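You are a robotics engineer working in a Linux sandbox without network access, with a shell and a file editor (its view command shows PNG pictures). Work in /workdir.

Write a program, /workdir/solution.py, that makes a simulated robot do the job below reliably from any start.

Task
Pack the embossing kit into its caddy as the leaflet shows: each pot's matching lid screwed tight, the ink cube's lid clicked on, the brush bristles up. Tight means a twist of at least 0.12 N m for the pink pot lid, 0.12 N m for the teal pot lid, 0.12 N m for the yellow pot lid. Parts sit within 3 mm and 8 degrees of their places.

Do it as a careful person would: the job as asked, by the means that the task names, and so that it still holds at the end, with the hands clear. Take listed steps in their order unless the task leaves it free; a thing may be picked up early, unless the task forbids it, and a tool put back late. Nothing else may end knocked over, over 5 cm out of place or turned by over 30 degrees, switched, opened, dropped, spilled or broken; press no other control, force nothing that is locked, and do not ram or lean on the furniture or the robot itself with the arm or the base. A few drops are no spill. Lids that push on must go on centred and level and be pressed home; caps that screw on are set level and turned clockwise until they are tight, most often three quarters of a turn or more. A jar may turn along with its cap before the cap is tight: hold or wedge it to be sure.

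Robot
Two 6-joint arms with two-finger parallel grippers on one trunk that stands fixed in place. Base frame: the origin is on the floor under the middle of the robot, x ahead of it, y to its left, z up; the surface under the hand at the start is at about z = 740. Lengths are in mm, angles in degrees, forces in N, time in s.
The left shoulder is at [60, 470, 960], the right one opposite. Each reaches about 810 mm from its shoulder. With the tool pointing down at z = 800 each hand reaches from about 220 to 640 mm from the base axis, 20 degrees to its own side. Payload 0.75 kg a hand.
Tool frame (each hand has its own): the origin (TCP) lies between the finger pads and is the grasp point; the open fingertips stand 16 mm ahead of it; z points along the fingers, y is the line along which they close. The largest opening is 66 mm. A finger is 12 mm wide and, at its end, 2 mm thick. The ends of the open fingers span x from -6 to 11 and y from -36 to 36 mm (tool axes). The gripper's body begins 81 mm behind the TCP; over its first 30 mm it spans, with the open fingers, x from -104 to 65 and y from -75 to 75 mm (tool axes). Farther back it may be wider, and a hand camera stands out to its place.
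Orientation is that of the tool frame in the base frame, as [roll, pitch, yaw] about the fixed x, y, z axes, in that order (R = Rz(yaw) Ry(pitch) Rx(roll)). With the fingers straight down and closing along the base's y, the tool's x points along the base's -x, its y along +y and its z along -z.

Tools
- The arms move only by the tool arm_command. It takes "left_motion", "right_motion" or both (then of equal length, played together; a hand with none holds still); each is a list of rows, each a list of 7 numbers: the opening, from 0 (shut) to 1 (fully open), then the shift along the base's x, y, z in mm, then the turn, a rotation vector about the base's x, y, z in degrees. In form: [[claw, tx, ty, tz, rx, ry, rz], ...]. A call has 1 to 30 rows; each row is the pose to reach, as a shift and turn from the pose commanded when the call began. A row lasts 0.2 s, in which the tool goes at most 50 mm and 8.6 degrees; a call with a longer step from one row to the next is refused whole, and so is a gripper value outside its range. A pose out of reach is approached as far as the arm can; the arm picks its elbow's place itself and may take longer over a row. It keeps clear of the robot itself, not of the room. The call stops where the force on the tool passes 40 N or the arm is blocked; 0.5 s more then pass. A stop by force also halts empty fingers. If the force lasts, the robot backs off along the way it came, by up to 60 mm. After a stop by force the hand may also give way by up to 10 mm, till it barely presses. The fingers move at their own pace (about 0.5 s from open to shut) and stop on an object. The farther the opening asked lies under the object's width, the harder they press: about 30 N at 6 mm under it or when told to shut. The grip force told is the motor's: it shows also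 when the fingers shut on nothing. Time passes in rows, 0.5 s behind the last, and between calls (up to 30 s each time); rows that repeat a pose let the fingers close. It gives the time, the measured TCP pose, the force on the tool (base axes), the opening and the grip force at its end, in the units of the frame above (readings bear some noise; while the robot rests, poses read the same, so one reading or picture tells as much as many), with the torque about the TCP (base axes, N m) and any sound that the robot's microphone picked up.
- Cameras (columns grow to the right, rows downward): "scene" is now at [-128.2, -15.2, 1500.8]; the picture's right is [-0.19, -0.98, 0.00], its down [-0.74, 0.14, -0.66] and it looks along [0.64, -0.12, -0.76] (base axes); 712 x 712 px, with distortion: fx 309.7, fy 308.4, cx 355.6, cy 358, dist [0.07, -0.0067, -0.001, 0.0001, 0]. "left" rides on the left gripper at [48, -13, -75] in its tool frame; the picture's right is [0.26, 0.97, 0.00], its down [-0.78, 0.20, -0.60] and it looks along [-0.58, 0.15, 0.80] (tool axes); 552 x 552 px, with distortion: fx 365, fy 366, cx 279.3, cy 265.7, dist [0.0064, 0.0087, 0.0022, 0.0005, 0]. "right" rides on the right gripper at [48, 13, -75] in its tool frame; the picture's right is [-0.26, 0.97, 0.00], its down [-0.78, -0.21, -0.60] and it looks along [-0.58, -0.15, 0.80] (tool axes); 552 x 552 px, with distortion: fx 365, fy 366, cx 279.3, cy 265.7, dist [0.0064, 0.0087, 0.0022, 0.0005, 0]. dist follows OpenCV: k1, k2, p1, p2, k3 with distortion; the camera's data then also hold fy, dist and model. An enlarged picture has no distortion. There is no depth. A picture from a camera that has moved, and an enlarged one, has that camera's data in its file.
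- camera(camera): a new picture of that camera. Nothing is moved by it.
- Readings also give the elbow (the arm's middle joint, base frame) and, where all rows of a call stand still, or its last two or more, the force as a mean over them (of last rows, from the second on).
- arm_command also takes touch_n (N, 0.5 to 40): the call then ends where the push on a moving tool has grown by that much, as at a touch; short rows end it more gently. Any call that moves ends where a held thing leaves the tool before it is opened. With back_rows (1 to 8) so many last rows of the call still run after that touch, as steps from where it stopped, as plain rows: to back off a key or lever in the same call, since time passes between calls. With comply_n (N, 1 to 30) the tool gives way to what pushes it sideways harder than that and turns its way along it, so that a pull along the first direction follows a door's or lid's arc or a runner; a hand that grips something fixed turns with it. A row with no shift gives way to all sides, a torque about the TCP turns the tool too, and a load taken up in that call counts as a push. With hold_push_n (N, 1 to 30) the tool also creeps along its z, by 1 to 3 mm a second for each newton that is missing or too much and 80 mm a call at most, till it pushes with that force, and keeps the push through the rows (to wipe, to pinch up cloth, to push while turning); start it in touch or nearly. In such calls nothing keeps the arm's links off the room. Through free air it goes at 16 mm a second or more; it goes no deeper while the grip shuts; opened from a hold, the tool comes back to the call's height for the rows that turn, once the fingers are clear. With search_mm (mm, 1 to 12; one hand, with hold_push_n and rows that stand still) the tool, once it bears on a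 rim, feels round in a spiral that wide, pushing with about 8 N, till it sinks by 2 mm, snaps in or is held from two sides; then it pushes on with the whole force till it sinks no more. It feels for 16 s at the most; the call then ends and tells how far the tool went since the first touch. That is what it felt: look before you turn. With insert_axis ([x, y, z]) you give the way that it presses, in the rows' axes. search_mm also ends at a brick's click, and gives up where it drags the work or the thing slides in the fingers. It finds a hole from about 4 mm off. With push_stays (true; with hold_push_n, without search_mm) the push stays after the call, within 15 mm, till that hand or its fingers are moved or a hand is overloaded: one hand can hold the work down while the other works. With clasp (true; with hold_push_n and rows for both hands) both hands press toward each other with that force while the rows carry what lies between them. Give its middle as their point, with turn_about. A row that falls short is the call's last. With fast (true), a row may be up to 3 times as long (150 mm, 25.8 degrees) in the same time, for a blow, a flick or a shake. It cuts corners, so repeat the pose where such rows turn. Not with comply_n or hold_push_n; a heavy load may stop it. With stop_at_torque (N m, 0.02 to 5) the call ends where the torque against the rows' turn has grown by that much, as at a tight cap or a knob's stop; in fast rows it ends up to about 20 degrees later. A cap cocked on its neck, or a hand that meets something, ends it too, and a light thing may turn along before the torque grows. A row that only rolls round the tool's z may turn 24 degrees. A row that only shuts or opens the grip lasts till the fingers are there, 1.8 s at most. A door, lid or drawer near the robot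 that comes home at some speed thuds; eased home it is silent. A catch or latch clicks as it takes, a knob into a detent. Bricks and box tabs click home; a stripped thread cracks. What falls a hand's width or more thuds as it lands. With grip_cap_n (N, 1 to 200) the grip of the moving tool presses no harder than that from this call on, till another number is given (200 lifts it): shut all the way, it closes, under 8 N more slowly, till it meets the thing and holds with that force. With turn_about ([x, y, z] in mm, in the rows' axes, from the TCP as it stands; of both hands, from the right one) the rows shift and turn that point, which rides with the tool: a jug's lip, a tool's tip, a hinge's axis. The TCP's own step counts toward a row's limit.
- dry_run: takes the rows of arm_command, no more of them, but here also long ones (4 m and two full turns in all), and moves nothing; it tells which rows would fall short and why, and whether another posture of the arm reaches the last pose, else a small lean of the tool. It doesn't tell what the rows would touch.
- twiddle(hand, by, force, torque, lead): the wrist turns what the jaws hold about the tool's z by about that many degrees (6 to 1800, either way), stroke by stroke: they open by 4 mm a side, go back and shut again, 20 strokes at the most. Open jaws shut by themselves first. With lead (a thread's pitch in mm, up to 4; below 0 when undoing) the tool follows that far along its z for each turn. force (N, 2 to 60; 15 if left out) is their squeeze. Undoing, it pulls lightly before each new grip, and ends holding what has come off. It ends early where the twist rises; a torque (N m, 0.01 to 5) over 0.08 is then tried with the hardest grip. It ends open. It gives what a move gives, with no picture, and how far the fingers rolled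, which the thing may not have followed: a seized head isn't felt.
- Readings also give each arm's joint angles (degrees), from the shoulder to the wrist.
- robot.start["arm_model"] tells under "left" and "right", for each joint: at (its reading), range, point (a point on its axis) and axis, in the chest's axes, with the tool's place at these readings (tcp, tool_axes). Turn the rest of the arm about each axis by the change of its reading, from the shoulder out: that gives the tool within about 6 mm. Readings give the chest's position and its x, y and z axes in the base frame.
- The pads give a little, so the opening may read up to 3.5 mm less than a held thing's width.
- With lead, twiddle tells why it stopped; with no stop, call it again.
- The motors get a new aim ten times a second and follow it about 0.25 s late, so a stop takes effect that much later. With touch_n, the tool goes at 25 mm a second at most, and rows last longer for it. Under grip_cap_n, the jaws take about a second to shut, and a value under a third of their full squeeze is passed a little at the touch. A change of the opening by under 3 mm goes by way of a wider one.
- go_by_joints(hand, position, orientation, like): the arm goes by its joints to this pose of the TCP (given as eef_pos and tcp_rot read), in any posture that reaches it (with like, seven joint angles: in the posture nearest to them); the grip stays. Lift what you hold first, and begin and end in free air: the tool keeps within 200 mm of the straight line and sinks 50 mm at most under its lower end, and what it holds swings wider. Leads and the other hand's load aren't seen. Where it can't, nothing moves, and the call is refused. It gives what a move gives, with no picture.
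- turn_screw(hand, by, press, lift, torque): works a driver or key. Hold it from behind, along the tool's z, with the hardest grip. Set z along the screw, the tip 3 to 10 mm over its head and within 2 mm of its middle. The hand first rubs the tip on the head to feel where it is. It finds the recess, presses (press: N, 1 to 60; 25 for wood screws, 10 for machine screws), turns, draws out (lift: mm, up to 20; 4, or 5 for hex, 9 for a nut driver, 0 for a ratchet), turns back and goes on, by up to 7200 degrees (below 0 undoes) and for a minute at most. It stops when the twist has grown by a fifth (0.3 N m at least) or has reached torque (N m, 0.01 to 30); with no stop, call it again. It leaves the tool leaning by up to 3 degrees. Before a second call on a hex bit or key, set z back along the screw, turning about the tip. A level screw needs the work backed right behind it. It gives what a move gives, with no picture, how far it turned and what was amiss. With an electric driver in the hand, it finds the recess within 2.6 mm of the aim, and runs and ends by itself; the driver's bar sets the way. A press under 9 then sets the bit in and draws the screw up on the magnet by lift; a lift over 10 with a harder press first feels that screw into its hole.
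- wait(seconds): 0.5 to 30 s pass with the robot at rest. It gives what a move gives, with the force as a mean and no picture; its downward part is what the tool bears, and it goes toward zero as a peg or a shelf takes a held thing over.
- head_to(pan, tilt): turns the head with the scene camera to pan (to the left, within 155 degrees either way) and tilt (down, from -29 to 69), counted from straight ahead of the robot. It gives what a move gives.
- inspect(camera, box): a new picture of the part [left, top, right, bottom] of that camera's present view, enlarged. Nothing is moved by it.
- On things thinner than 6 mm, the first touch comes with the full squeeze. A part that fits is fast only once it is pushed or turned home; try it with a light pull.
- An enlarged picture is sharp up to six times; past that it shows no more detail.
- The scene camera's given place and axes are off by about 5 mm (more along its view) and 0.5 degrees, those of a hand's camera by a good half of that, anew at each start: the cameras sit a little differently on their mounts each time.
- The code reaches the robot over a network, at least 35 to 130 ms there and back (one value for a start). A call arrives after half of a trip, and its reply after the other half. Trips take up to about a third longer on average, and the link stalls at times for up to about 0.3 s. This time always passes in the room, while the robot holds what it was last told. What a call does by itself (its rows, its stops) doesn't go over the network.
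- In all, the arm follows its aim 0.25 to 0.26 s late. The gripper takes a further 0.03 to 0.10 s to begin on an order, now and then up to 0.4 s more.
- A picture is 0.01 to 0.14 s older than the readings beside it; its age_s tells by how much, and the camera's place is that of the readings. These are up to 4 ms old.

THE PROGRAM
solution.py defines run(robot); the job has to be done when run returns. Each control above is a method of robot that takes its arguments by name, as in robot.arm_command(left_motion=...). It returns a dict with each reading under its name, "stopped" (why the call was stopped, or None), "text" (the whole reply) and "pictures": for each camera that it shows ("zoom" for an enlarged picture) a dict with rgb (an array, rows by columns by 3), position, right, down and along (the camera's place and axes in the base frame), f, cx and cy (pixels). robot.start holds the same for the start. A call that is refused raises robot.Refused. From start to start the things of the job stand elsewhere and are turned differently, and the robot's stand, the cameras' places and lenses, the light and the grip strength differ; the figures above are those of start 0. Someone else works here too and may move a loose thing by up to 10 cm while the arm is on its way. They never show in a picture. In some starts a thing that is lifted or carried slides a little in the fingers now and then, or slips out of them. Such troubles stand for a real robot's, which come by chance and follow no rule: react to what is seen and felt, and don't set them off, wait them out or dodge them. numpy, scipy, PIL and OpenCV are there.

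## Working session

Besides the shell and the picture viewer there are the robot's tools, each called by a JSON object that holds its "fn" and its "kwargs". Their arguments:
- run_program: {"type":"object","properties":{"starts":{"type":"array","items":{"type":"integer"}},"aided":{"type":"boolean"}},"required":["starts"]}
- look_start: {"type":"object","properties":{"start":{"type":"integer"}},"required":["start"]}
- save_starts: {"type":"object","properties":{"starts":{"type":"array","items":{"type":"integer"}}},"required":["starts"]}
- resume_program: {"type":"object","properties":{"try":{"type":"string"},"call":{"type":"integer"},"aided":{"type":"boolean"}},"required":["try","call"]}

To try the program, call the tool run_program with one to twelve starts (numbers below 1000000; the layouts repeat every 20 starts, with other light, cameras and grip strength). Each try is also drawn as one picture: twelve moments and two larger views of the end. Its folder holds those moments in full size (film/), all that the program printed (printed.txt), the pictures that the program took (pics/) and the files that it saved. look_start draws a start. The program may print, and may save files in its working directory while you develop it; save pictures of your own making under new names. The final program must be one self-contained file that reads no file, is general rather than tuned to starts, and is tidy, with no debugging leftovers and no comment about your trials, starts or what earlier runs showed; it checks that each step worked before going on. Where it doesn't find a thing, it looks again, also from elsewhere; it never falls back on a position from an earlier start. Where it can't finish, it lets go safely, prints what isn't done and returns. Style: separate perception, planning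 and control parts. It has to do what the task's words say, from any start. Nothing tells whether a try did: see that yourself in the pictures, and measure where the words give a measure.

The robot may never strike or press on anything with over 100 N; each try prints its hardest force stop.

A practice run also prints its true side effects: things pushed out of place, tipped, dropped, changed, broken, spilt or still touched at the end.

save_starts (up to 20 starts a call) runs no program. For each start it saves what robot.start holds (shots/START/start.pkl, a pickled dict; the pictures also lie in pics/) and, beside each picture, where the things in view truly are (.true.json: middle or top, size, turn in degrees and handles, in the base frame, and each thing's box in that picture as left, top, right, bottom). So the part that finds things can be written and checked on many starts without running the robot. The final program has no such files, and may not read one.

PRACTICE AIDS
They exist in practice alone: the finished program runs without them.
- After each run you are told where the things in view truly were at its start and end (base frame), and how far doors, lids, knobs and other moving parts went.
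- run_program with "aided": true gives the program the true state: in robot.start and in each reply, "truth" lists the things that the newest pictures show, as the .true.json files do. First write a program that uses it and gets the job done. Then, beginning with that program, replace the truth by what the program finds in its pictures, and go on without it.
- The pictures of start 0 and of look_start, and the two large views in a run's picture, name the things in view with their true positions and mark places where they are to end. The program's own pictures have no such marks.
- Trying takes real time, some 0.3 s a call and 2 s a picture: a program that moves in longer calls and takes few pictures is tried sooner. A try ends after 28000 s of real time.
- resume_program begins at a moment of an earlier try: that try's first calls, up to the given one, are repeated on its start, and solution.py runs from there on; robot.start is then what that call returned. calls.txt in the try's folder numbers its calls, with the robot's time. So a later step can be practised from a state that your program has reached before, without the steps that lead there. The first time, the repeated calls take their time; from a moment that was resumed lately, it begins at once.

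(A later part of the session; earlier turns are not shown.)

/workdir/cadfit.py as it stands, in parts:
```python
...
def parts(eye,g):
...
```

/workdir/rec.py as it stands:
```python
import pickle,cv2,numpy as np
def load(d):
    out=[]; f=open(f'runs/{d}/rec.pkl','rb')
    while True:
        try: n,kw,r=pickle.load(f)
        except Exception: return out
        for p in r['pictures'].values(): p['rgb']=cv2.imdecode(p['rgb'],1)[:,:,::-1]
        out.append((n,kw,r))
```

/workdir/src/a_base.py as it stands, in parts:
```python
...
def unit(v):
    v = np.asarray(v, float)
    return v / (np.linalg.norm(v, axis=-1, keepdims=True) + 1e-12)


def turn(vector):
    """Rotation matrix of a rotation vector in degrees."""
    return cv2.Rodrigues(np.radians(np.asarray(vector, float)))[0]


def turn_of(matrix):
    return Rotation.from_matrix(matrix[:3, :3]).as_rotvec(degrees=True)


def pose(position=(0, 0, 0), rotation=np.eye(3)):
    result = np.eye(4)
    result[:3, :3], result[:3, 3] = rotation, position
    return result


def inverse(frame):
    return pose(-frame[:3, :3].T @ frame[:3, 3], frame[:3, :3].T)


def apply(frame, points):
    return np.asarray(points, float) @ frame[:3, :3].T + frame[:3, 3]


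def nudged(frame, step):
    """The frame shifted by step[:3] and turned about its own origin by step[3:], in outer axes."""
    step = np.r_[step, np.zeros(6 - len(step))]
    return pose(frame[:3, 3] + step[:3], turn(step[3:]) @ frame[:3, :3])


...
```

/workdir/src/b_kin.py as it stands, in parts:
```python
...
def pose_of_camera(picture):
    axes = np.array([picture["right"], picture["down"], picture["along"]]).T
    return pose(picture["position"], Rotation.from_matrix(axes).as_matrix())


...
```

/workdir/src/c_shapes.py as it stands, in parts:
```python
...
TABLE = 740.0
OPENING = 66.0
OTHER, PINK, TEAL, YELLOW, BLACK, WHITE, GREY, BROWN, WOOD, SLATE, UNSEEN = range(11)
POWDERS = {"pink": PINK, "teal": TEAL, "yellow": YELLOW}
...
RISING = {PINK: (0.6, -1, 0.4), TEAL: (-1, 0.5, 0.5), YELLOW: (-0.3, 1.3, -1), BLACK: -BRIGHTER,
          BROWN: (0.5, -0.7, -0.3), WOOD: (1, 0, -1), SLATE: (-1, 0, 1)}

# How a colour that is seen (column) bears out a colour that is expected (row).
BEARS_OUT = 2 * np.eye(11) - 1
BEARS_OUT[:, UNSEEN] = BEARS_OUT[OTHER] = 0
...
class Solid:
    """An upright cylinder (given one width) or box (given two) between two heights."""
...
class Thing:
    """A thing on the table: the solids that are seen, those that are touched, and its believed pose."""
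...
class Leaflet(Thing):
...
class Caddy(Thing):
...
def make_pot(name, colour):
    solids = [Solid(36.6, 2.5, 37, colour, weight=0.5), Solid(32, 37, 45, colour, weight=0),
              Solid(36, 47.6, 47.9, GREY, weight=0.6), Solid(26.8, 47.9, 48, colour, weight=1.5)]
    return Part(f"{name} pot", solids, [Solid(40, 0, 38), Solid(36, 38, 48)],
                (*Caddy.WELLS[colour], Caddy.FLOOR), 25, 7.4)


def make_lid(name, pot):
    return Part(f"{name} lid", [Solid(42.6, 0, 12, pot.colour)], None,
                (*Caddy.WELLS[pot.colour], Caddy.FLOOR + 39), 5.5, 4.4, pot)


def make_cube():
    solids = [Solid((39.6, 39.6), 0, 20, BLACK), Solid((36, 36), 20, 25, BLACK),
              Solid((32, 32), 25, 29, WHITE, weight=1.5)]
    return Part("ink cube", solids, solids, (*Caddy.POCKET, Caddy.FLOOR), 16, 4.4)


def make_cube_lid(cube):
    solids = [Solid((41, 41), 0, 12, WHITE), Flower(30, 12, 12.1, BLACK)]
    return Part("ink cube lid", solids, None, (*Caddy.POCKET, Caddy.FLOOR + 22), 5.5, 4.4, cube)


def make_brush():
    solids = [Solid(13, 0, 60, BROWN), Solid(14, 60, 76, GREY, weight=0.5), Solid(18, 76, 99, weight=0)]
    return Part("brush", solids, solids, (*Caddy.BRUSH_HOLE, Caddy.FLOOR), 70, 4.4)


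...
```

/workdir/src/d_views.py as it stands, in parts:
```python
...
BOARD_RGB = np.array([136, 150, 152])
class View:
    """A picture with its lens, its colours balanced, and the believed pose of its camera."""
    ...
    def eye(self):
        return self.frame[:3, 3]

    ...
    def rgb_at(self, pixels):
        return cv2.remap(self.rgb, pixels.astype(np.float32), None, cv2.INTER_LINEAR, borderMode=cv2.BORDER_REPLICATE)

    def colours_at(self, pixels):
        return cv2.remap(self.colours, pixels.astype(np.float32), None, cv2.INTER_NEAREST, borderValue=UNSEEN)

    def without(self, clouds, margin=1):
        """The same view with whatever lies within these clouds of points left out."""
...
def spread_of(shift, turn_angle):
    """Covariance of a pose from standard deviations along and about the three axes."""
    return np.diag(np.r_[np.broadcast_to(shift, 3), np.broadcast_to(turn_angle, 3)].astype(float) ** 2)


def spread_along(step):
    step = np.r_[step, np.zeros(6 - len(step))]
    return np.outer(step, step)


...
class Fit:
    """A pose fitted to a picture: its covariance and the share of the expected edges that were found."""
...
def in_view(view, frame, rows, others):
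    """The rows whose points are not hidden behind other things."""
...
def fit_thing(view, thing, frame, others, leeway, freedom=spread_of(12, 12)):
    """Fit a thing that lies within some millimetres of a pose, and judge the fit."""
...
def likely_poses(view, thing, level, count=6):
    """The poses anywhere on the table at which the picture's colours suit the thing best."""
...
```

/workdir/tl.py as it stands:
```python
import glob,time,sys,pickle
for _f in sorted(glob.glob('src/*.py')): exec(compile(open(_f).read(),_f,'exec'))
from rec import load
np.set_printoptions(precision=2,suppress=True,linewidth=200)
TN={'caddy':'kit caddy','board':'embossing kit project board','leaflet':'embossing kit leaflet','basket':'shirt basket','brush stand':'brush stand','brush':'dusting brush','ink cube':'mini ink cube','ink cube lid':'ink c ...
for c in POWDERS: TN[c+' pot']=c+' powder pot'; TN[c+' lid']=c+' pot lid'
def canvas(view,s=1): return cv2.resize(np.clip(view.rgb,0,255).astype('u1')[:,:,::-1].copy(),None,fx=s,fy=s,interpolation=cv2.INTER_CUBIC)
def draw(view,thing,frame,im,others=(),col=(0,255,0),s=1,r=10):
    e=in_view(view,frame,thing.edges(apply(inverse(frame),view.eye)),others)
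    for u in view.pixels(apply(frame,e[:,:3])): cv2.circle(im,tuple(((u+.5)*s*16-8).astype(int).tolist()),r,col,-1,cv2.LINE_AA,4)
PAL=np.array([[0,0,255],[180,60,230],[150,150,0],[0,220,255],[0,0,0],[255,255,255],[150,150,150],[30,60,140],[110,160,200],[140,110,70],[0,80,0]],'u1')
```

View /workdir/v/a.png

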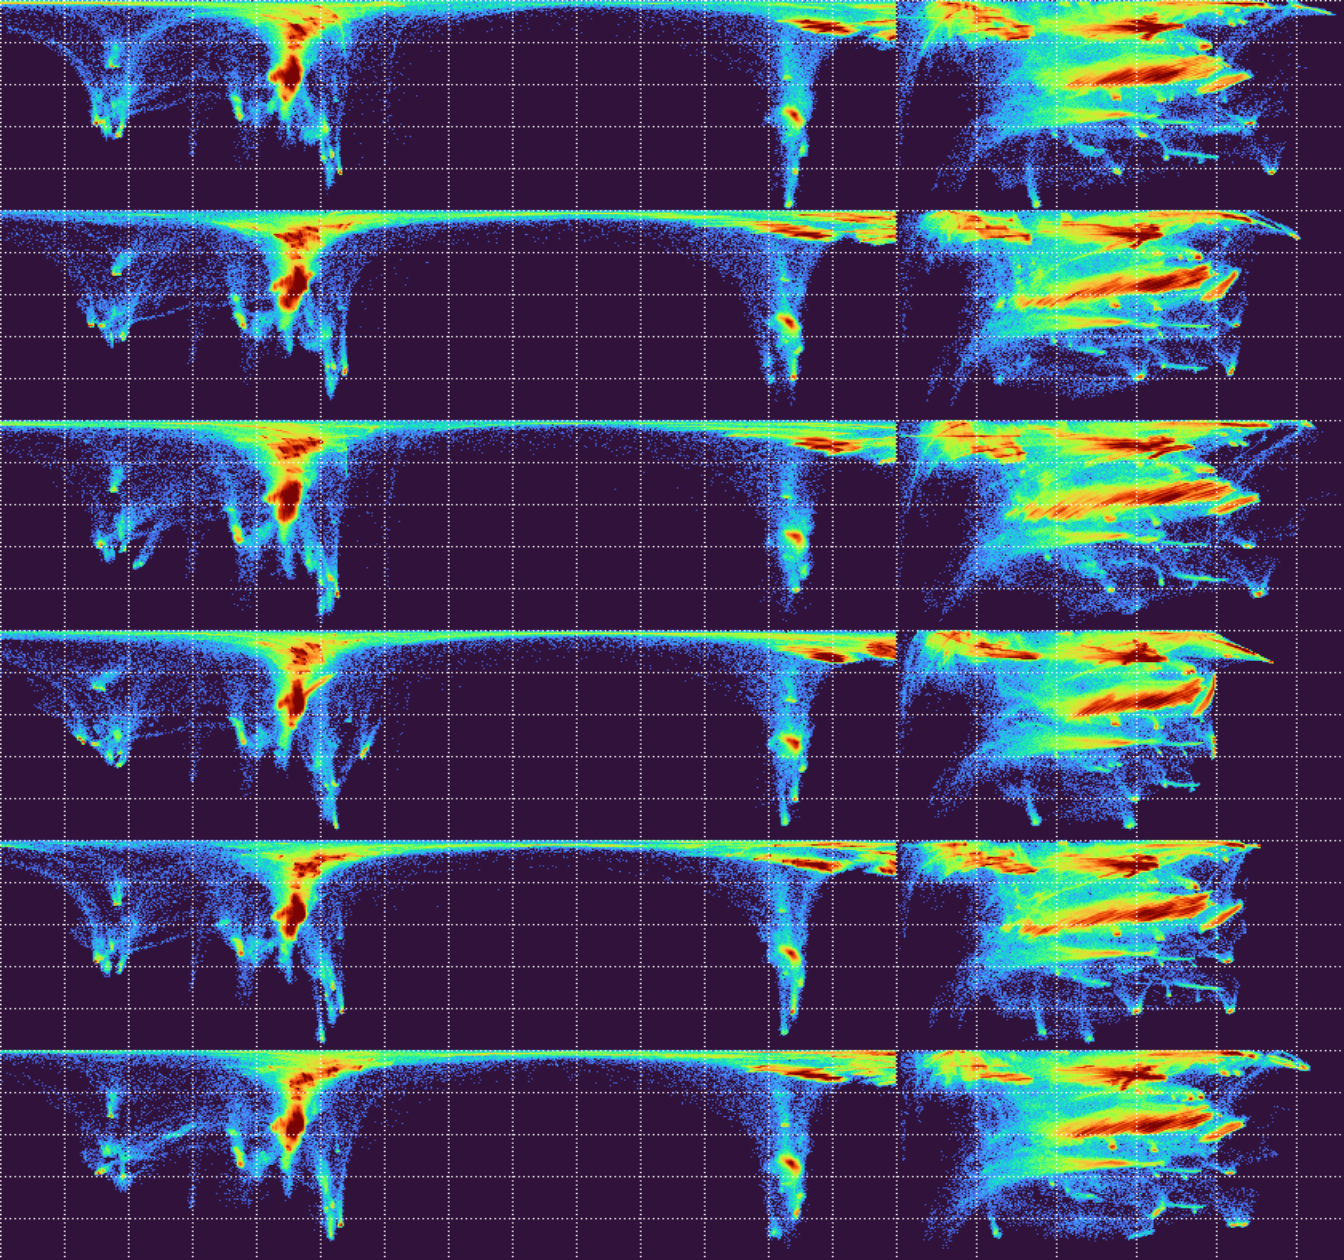

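```bash
cd /workdir; python3 - <<'E'
from tl import *
for s in (5,):
    R=load(f'014_start{s}'); T={t['name']:t for t in R[0][2]['truth']}
    print({k:v for k,v in T.get('shirt basket',{}).items()}, T['embossing kit leaflet'],T['teal t-shirt']['size'])
rows=[]
for s in (3,5):
    R=load(f'014_start{s}'); P=[r['pictures']['zoom'] for n,k,r in R if n=='inspect']
    wh=np.percentile(P[1]['rgb'][:150].reshape(-1,3),85,axis=0)
    v=View(P[1],np.eye(4),215/wh); g=BOARD_RGB/np.median(P[1]['rgb'][v.colours==SLATE],0); print(215/wh,g)
    rows.append(np.hstack([PAL[View(p,np.eye(4),g).colours] for p in P]))
cv2.imwrite('v/a.png',cv2.resize(np.vstack(rows),None,fx=.7,fy=.7,interpolation=cv2.INTER_AREA))
E
```

```text
Traceback (most recent call last):
  File "<stdin>", line 4, in <module>
KeyError: 'size'
```

```bash
cd /workdir; python3 - <<'E'
from tl import *
for s in (5,):
    R=load(f'014_start{s}'); T={t['name']:t for t in R[0][2]['truth']}
    print({k:v for k,v in T.get('shirt basket',{}).items()}, T['embossing kit leaflet'])
rows=[]
for s in (3,5):
    R=load(f'014_start{s}'); P=[r['pictures']['zoom'] for n,k,r in R if n=='inspect']
    wh=np.percentile(P[1]['rgb'][:150].reshape(-1,3),85,axis=0)
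    v=View(P[1],np.eye(4),215/wh); g=BOARD_RGB/np.median(P[1]['rgb'][v.colours==SLATE],0); print(215/wh,g)
    rows.append(np.hstack([PAL[View(p,np.eye(4),g).colours] for p in P]))
cv2.imwrite('v/a.png',cv2.resize(np.vstack(rows),None,fx=.7,fy=.7,interpolation=cv2.INTER_AREA))
E
```

```text
{} {'name': 'embossing kit leaflet', 'centre': [711.0, -31.0, 873.0], 'size': [420.0, 193.0, 265.0], 'yaw': -92.0, 'tilt': 0, 'foot_top_z': [740.0, 1005.0]}
[1.28 1.32 1.37] [1.36 1.39 1.45]
[0.85 0.86 0.91] [0.8  0.85 0.93]
```

View /workdir/v/a.png

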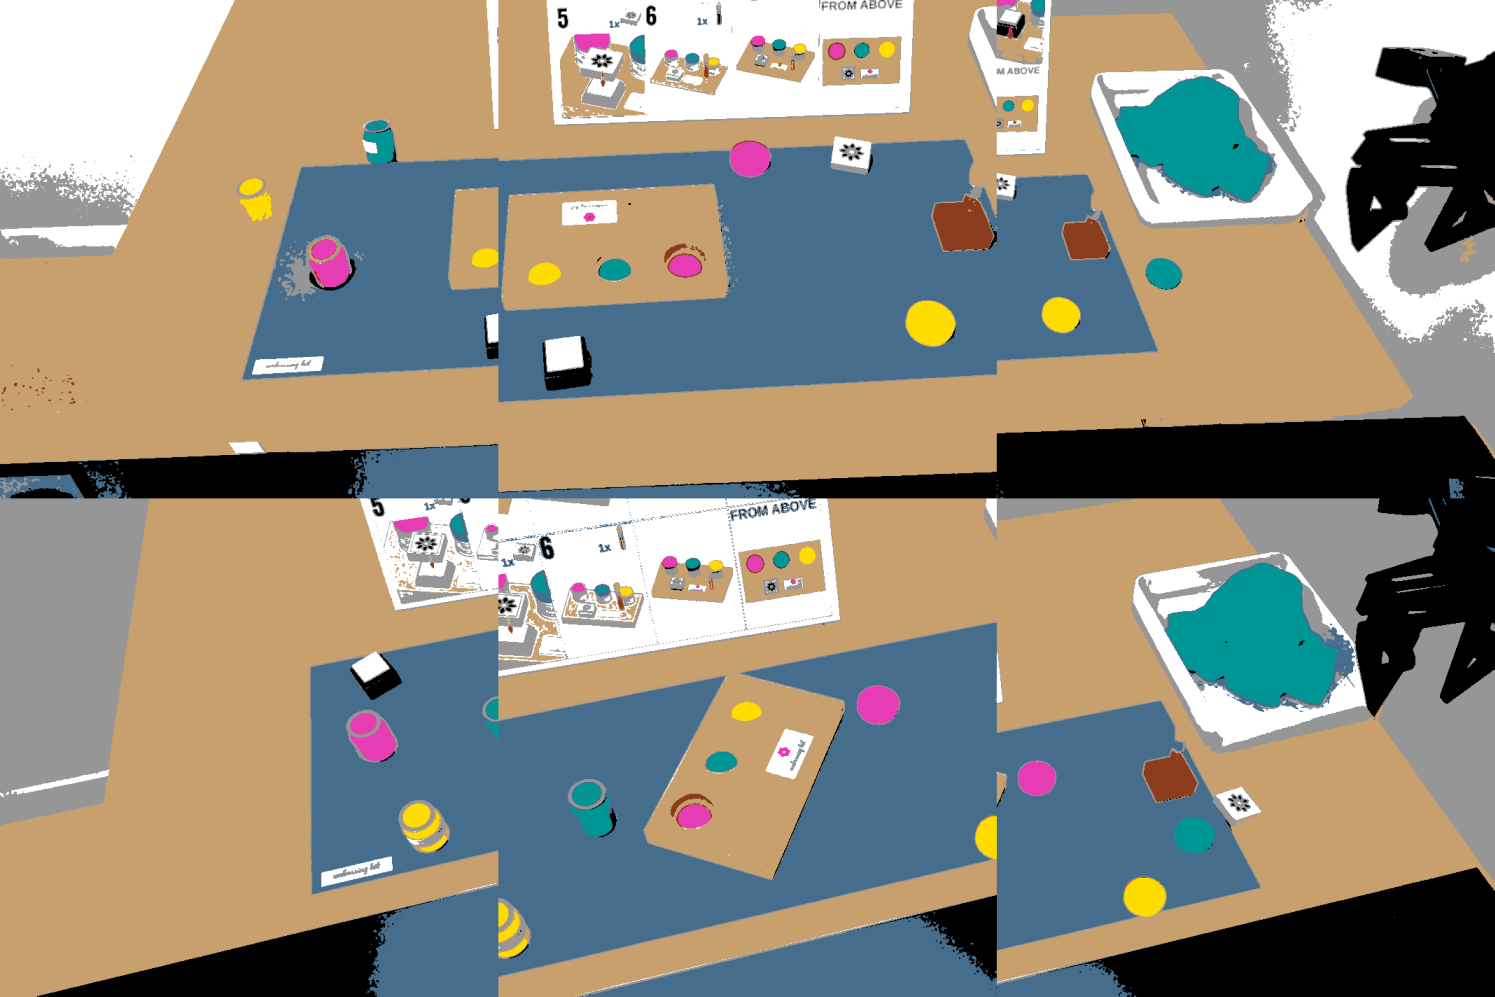

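```bash
cd /workdir; grep -m1 -i basket truth_all.txt; python3 - <<'E'
from rec import *
for n,k,r in load('014_start5'):
    for t in r.get('truth',[]):
        if 'basket' in t['name']: b=t
print(b)
E
cat > src/e_eyes.py <<'E'


# ---------------------------------------------------------------- perception: the table and what is on it

class World:
    """What is believed to be where."""

    def __init__(self):
        self.platform = Thing("robot's platform", [Solid((430, 1250), 0, 95)])
        self.platform.frame = pose([-35, 0, TABLE + 47.5])
        self.board = Thing("board", [Solid((300, 720), 0, 9, WOOD, top=SLATE)])
        self.leaflet, self.caddy = Leaflet(), Caddy()
        basket = [Solid((280, 200), 0, 50, WHITE), Solid(140, 50, 80, TEAL, weight=0)]
        self.basket = Thing("basket", basket, basket)
        self.stand = Thing("brush stand", [Solid((48, 48), 0, 22, RED)])
        self.pots = [make_pot(name, colour) for name, colour in POWDERS.items()]
        self.lids = [make_lid(name, pot) for name, pot in zip(POWDERS, self.pots)]
        self.cube, self.brush = make_cube(), make_brush()
        self.cube_lid = make_cube_lid(self.cube)
        self.parts = [*self.pots, *self.lids, self.cube, self.cube_lid, self.brush]
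        self.things = [self.platform, self.board, self.leaflet, self.basket, self.caddy, self.stand, *self.parts]

    def besides(self, *things):
        return [thing for thing in self.things if thing not in things and thing.frame is not None]

    def distance(self, points, *ignored):
        """From each point to the table or the nearest thing on it, up to a hand's width."""
        flat = np.reshape(points, (-1, 3))
        nearest = np.minimum(flat[:, 2] - TABLE, 80)
        for thing in self.besides(*ignored):
            near = np.sum((flat - thing.frame[:3, 3]) ** 2, 1) < (thing.radius + 80) ** 2
            nearest[near] = np.minimum(nearest[near], thing.distance(flat[near]))
        return nearest.reshape(np.shape(points)[:-1])

    def place_of(self, part):
        return self.caddy.frame @ pose(part.place)

    def offset(self, part):
        """How far a part is from its place: sideways, upward, and in degrees."""
        local = inverse(self.place_of(part)) @ part.frame
        angle = lean(local) if part.round else min(np.linalg.norm(turn_of(local[:3, :3] @ turn(Z * yaw)))
                                                   for yaw in part.yaws)
        return np.hypot(*local[:2, 3]), local[2, 3], angle

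    def sits(self, part, sideways=2.5, upward=2.5, angle=5):
        return part.frame is not None and all(np.abs(self.offset(part)) <= (sideways, upward, angle))

    def rested(self, thing, fit):
        """A fitted pose and its covariance, given that the thing rests on something."""
        sizes, axes = np.linalg.eigh(fit.spread[:3, :3])
        steps = np.arange(-90, 90, 0.5)
        gaps = self.distance(apply(fit.frame, thing.cage) + steps[:, None, None] * axes[:, 2], thing).min(1)
        best = np.argmin(np.minimum(gaps ** 2 / 2, 12 + np.abs(gaps)) + steps ** 2 / sizes[2])
        frame = nudged(fit.frame, steps[best] * axes[:, 2])
        upmost = max([*frame[:3, :3].T, *-frame[:3, :3].T], key=lambda axis: axis[2])
        if thing.round and abs(frame[2, 2]) < 0.7:
            upmost = unit(Z - frame[2, 2] * frame[:3, 2])
        level = nudged(frame, np.r_[0, 0, 0, np.degrees(np.cross(upmost, Z))])
        foot = apply(level, thing.cage)[:, 2].min()
        floor = min(TABLE + np.cumsum([0, self.board.height, self.caddy.height]), key=lambda z: abs(z - foot))
        if upmost[2] > np.cos(np.radians(4.5)) and abs(floor - foot) < 3:
            return nudged(level, axes[:, 2] / axes[2, 2] * (floor - foot)), RESTING
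        return frame, spread_of(2, 3) + spread_along(5 * axes[:, 2])


RESTING = spread_of([2, 2, 0.5], [0.3, 0.3, 2])
FOUND = 0.55        # the least quality of a fit that is believed


def square_around(view, points, margin=4):
    """The square part of a picture that holds these points."""
    pixels, size = view.pixels(points), len(view.rgb)
    low, high = np.clip([pixels.min(0) - margin, pixels.max(0) + margin], 0, size)
    side = int(np.clip((high - low).max(), size / 6, size))
    left, top = np.clip((low + high - side) / 2, 0, size - side).astype(int).tolist()
    return [left, top, left + side, top + side]


def stitched(tiles):
    """One picture from enlarged parts of the same camera's view."""
    focal = np.mean([tile["f"] for tile in tiles])
    corners = np.array([(np.array([[0], [len(tile["rgb"])]]) - [tile["cx"], tile["cy"]]) * focal / tile["f"]
                        for tile in tiles])
    centre = -corners[:, 0].min(0)
    width, height = (corners[:, 1].max(0) + centre).astype(int).tolist()
    rgb = np.zeros((height, width, 3), np.uint8)
    for tile, corner in zip(tiles, corners[:, 0]):
        cv2.warpAffine(np.ascontiguousarray(tile["rgb"]), np.c_[np.eye(2) * focal / tile["f"], corner + centre],
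                       (width, height), rgb, borderMode=cv2.BORDER_TRANSPARENT)
    return dict(rgb=rgb, f=focal, cx=centre[0], cy=centre[1])


def box_corners(*ranges):
    return np.array([*itertools.product(*ranges)], float)


def balance_on_board(view, world):
    """The gains with which a picture shows the board in its usual colour."""
    skin = world.board.skin(Z * 1000)
    pixels = view.pixels(apply(world.board.frame,
                               in_view(view, world.board.frame, skin, world.besides(world.board))[:, :3]))[None]
    seen = view.rgb_at(pixels)[view.colours_at(pixels) != UNSEEN]
    return BOARD_RGB / np.median(seen, 0) if len(seen) > 15 else None


class HeadCamera:
    """Finds and follows all things from above, while the arms are out of the way."""

    def __init__(self, robot, world):
        self.robot, self.world = robot, world
        picture = robot.start["pictures"]["scene"]
        self.wide = View(picture, pose_of_camera(picture))
        self.errors, self.gain = np.zeros(6), None

    def camera(self, _=None):
        return nudged(self.wide.frame, self.errors)

    def picture(self, *areas):
        return stitched([self.robot.inspect(camera="scene", box=square_around(self.wide, area))["pictures"]["zoom"]
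                         for area in areas])

    def view(self, picture):
        return View(picture, self.camera(), self.gain).without([self.world.platform.cage + self.world.platform.frame[:3, 3]])

    def look_round(self):
        """Find the large things, in a picture of the whole table."""
        world, picture = self.world, self.picture(box_corners((300, 850), (-750, 550), (TABLE, 800)))
        pixels = picture["rgb"].reshape(-1, 3)
        self.gain = 220 / np.median(pixels[pixels.min(1) >= np.percentile(pixels.min(1), 97)], 0)
        if self.find_level(self.view(picture), world.board):
            self.gain = self.gain * balance_on_board(self.view(picture), world)
        view = self.view(picture)
        for thing in (world.leaflet, world.basket):
            self.find_level(view, thing)
        return view

    def look_closely(self):
        """A sharp view of the board and the table round it."""
        x, y = self.world.board.frame[:2, 3]
        return self.view(self.picture(*(box_corners((x - 170, x + 260), (y + at - 175, y + at + 175), [TABLE + 20])
                                        for at in (-350, 350, 0))))

    def search(self, view, thing, freedom):
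        """The best fit of a thing anywhere on the table."""
        world, others = self.world, self.world.besides(thing)
        open_view = view.without([apply(other.frame, other.cage) for other in others
                                  if other not in (world.board, world.caddy)])
        level = TABLE if thing in (world.board, world.leaflet, world.basket) else TABLE + world.board.height
        fits = [fit_thing(view, thing, frame, others, 3 + thing.radius / 6, freedom)
                for frame in likely_poses(open_view, thing, level)]
        return max(fits, key=lambda fit: fit.quality + 0.02 * fit.frame[2, 2], default=Fit(None))

    def find(self, view, thing, guesses, freedom, least=FOUND):
        """A believable fit of a thing, where it is expected or else anywhere."""
        fits = [fit_thing(view, thing, guess, self.world.besides(thing), 6, freedom)
                for guess in guesses if guess is not None]
        if not any(fit.quality > least + 0.15 for fit in fits):
            fits.append(self.search(view, thing, freedom))
        best = max(fits, key=lambda fit: fit.quality)
        return best if best.quality > least else None

    def find_level(self, view, thing):
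        fit = self.find(view, thing, [thing.frame], spread_of([20, 20, 2], [0.3, 0.3, 10]), 0.35)
        if fit:
            thing.frame = fit.frame
        return fit

    def find_resting(self, view, thing, guesses=()):
        fit = self.find(view, thing, [thing.frame, *guesses], spread_of(12, 12))
        thing.frame, thing.spread = self.world.rested(thing, fit) if fit else (None, None)
        return fit
E
sed -i 's/OTHER, PINK, TEAL, YELLOW, BLACK, WHITE, GREY, BROWN, WOOD, SLATE, UNSEEN = range(11)/OTHER, PINK, TEAL, YELLOW, BLACK, WHITE, GREY, BROWN, RED, WOOD, SLATE, UNSEEN = range(12)/; s/np.eye(11)/np.eye(12)/; s/^BEARS_OUT\[GREY, SLATE\] = .*/BEARS_OUT[GREY, [SLATE, WOOD]] = BEARS_OUT[BROWN, [BLACK, RED]] = 0\nBEARS_OUT[RED, BROWN] = 0.7/; s/BROWN: (0.5, -0.7, -0.3), WOOD/BROWN: -BRIGHTER, RED: (0.9, -1.2, 0), WOOD/' src/c_shapes.py
sed -i 's/^\( *\)(((hue > 350) | (hue < 25)) & (vivid > 0.33) & (bright > 30), BROWN),/\1((hue < 24) \& (vivid > 0.33) \& (bright > 115), RED),\n&/' src/d_views.py
sed -i 's/\[30,60,140\],/[20,40,90],[50,80,200],/' tl.py
cat >> src/a_base.py <<'E'


def lean(frame):
    """The angle between a frame's z axis and the vertical."""
    return np.degrees(np.arccos(np.clip(frame[2, 2], -1, 1)))
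E
cat > t1.py <<'E'
from tl import *
ims=[]
for s in map(int,sys.argv[1:]):
    R=load(f'014_start{s}'); T={t['name']:t for n,k,r in R for t in r.get('truth',[])}
    class Rb: start=R[0][2]
    w=World(); H=HeadCamera(Rb,w); P=[r['pictures']['zoom'] for n,k,r in R if n=='inspect']
    full=[r['pictures']['scene'] for n,k,r in R if n=='camera'][0]
    H.picture=lambda *a: full
    t0=time.time(); v0=H.look_round(); print(s,'round',round(time.time()-t0,1),H.gain)
    v=H.view(stitched([P[0],P[2],P[1]]))
    f=fit_thing(v,w.board,w.board.frame,w.besides(w.board),8); print('board',f.frame[:3,3],turn_of(f.frame),f.support,f.likeness)
    t=T[TN['board']]; B=pose([*t['centre'][:2],744.5],turn(Z*(t['yaw']+90+180*(f.frame[0,0]<0)))); C=B@inverse(f.frame)
    v.frame=C@v.frame
    for th in (w.leaflet,w.basket):
        if th.frame is not None: th.frame=C@th.frame; print(th.name,th.frame[:3,3],turn_of(th.frame),T.get(TN[th.name],{}).get('centre'))
    w.board.frame=B
    for th in [w.caddy,w.stand]+w.parts[:-1]:
        t0=time.time(); f=H.find_resting(v,th); t=T[TN[th.name]]
        if f: print(f'{th.name:13s}',th.frame[:3,3]-t['centre'],'raw z %.1f lean %.1f/%.1f/%d  sup %.2f like %.2f shown %.2f  %.1fs'%(f.frame[2,3]-t['centre'][2],lean(f.frame),lean(th.frame),t['tilt'],f.support,f.likeness,f.shown,time.time()-t0))
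        else: print(th.name,'NOT FOUND')
    im=canvas(v)
    for th in w.besides(w.platform): draw(v,th,th.frame,im,w.besides(th))
    cv2.imwrite(f'v/s{s}.png',im)
E
python3 t1.py 0 3
```

```text
{'name': 'shirt basket', 'centre': [600.0, -574.0, 765.0], 'size': [300.0, 230.0, 50.0], 'yaw': -180.0, 'tilt': 0, 'foot_top_z': [740.0, 790.0]}
0 round 2.0 [1.04 1.08 1.17]
board [ 404.77 -118.99  745.51] [ 0.38 -0.21  0.35] 0.8027210884353742 0.5008767891109159
leaflet [ 739.7  -132.14  843.43] [ 13.05 -61.73  21.82] [704.0, -85.0, 873.0]
basket [608.21 611.23 753.27] [-0.11  0.42 89.38] None
caddy NOT FOUND
brush stand   [ 6.17 -4.7  -9.  ] raw z -9.7 lean 1.0/0.0/0  sup 0.87 like 0.86 shown 0.80  0.2s
pink pot      [ 0.61 -0.04  0.  ] raw z -4.2 lean 1.0/0.0/0  sup 0.86 like 0.70 shown 1.00  1.2s
teal pot NOT FOUND
yellow pot    [ 1.59 -0.54 -0.  ] raw z 4.0 lean 87.4/90.0/90  sup 0.69 like 0.44 shown 1.00  1.0s
pink lid      [ 0.22 -0.14  0.  ] raw z -6.2 lean 0.6/0.0/0  sup 0.98 like 1.00 shown 0.80  0.6s
teal lid      [-0.39  0.56  0.  ] raw z -2.2 lean 1.2/0.0/0  sup 0.92 like 1.00 shown 0.98  1.6s
yellow lid    [ 0.97 -0.83  0.  ] raw z -5.2 lean 0.5/0.0/0  sup 0.89 like 1.00 shown 0.90  0.4s
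ink cube      [ 1.09 -0.15  0.5 ] raw z -4.7 lean 3.9/0.0/0  sup 0.78 like 0.85 shown 0.93  2.0s
ink cube lid  [311.33 136.07   6.48] raw z 17.7 lean 80.2/80.2/0  sup 0.58 like 0.95 shown 1.00  4.7s
3 round 2.4 [1.38 1.42 1.53]
board [452.51  -8.92 741.77] [-0.36  0.16  1.5 ] 0.7346938775510204 0.553714213498759
leaflet [ 281.74 -757.41  899.81] [ 15.15 -62.02  24.1 ] None
basket [ 797.05 -781.1   762.15] [ 0.31 -0.23 16.62] None
caddy         [-0.1   0.42  0.  ] raw z -1.0 lean 0.2/0.0/0  sup 0.99 like 0.81 shown 1.00  1.9s
brush stand   [ 5.84 -2.78 -9.  ] raw z -7.0 lean 0.7/0.0/0  sup 0.89 like 0.86 shown 0.86  0.3s
pink pot      [ 7.53  3.98 -9.  ] raw z -5.2 lean 1.1/0.0/0  sup 0.83 like 0.83 shown 0.99  1.7s
teal pot      [ -44.32 -828.08   -8.02] raw z 1.3 lean 88.3/90.0/17  sup 0.50 like 0.72 shown 1.00  3.0s
yellow pot NOT FOUND
pink lid      [-0.37 -0.5   0.  ] raw z -0.0 lean 0.5/0.0/0  sup 0.96 like 0.99 shown 1.00  0.7s
teal lid      [-0.27  0.24  0.  ] raw z -4.1 lean 4.0/0.0/0  sup 0.89 like 0.97 shown 1.00  1.9s
yellow lid    [-0.38  0.64  0.  ] raw z -9.1 lean 0.4/0.0/0  sup 0.94 like 1.00 shown 0.70  0.7s
ink cube      [ 6.17  2.2  -8.5 ] raw z -6.5 lean 3.5/0.0/0  sup 0.79 like 0.85 shown 0.91  1.8s
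ink cube lid  [ 98.13 117.15   8.11] raw z 14.9 lean 92.2/92.2/0  sup 0.57 like 0.68 shown 1.00  6.1s
```

```bash
cd /workdir && ls -la . src
```

```text
.:
total 2268
drwxr-xr-x  9 agent agent    4096 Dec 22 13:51 .
drwxr-xr-x 22 root  root     4096 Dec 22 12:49 ..
-rw-r--r--  1 agent agent     725 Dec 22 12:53 an1.py
-rw-r--r--  1 agent agent    1714 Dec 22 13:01 cadba.py
-rw-r--r--  1 agent agent    3637 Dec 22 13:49 cadfit.py
-rw-r--r--  1 agent agent 1034143 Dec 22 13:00 cadfits.pkl
-rw-r--r--  1 agent agent 1034174 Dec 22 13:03 cadfits2.pkl
-rw-r--r--  1 agent agent    1330 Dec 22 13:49 cls.py
-rw-r--r--  1 agent agent    1149 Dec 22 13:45 dev.py
-rw-r--r--  1 agent agent    2345 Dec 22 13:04 finfit.py
-rw-r--r--  1 agent agent    1158 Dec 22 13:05 fr.py
-rw-r--r--  1 agent agent    1139 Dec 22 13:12 fr2.py
-rw-r--r--  1 agent agent     574 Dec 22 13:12 fr3.py
-rw-r--r--  1 agent agent    3061 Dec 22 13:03 intr.py
-rw-r--r--  1 agent agent    2777 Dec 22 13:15 intr2.py
-rw-r--r--  1 agent agent    1172 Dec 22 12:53 kin.py
-rw-r--r--  1 agent agent    2356 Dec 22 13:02 kinfit.py
-rw-r--r--  1 agent agent     830 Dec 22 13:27 kp.py
-rw-r--r--  1 agent agent     596 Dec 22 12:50 mont.py
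drwxr-xr-x  3 agent agent    4096 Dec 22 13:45 old
drwxr-xr-x  2 agent agent    4096 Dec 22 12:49 pics
-rw-r--r--  1 agent agent     290 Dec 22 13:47 rec.py
-rw-r--r--  1 agent agent     829 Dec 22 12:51 rect.py
drwxr-xr-x 22 agent agent    4096 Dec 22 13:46 runs
drwxr-xr-x 22 agent agent    4096 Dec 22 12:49 shots
-rw-r--r--  1 agent agent   20473 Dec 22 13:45 solution.py
drwxr-xr-x  2 agent agent    4096 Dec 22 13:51 src
drwxr-xr-x  3 agent agent    4096 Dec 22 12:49 start0
-rw-r--r--  1 agent agent   70264 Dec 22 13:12 steps_all.pkl
-rw-r--r--  1 agent agent    1478 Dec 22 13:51 t1.py
-rw-r--r--  1 agent agent    1070 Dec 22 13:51 tl.py
-rw-r--r--  1 agent agent   18691 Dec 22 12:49 truth_all.txt
drwxr-xr-x  2 agent agent    4096 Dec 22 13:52 v
-rw-r--r--  1 agent agent    1957 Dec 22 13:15 x13.py
-rw-r--r--  1 agent agent    6343 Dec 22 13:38 xarm.py
-rw-r--r--  1 agent agent    2417 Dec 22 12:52 xlib.py

src:
total 68
drwxr-xr-x 2 agent agent  4096 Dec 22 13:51 .
drwxr-xr-x 9 agent agent  4096 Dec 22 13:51 ..
-rw-r--r-- 1 agent agent  1820 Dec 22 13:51 a_base.py
-rw-r--r-- 1 agent agent  4812 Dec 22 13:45 b_kin.py
-rw-r--r-- 1 agent agent 13534 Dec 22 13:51 c_shapes.py
-rw-r--r-- 1 agent agent 11650 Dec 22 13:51 d_views.py
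-rw-r--r-- 1 agent agent  8839 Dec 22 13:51 e_eyes.py
-rw-r--r-- 1 agent agent  5110 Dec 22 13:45 h_arm.py
```

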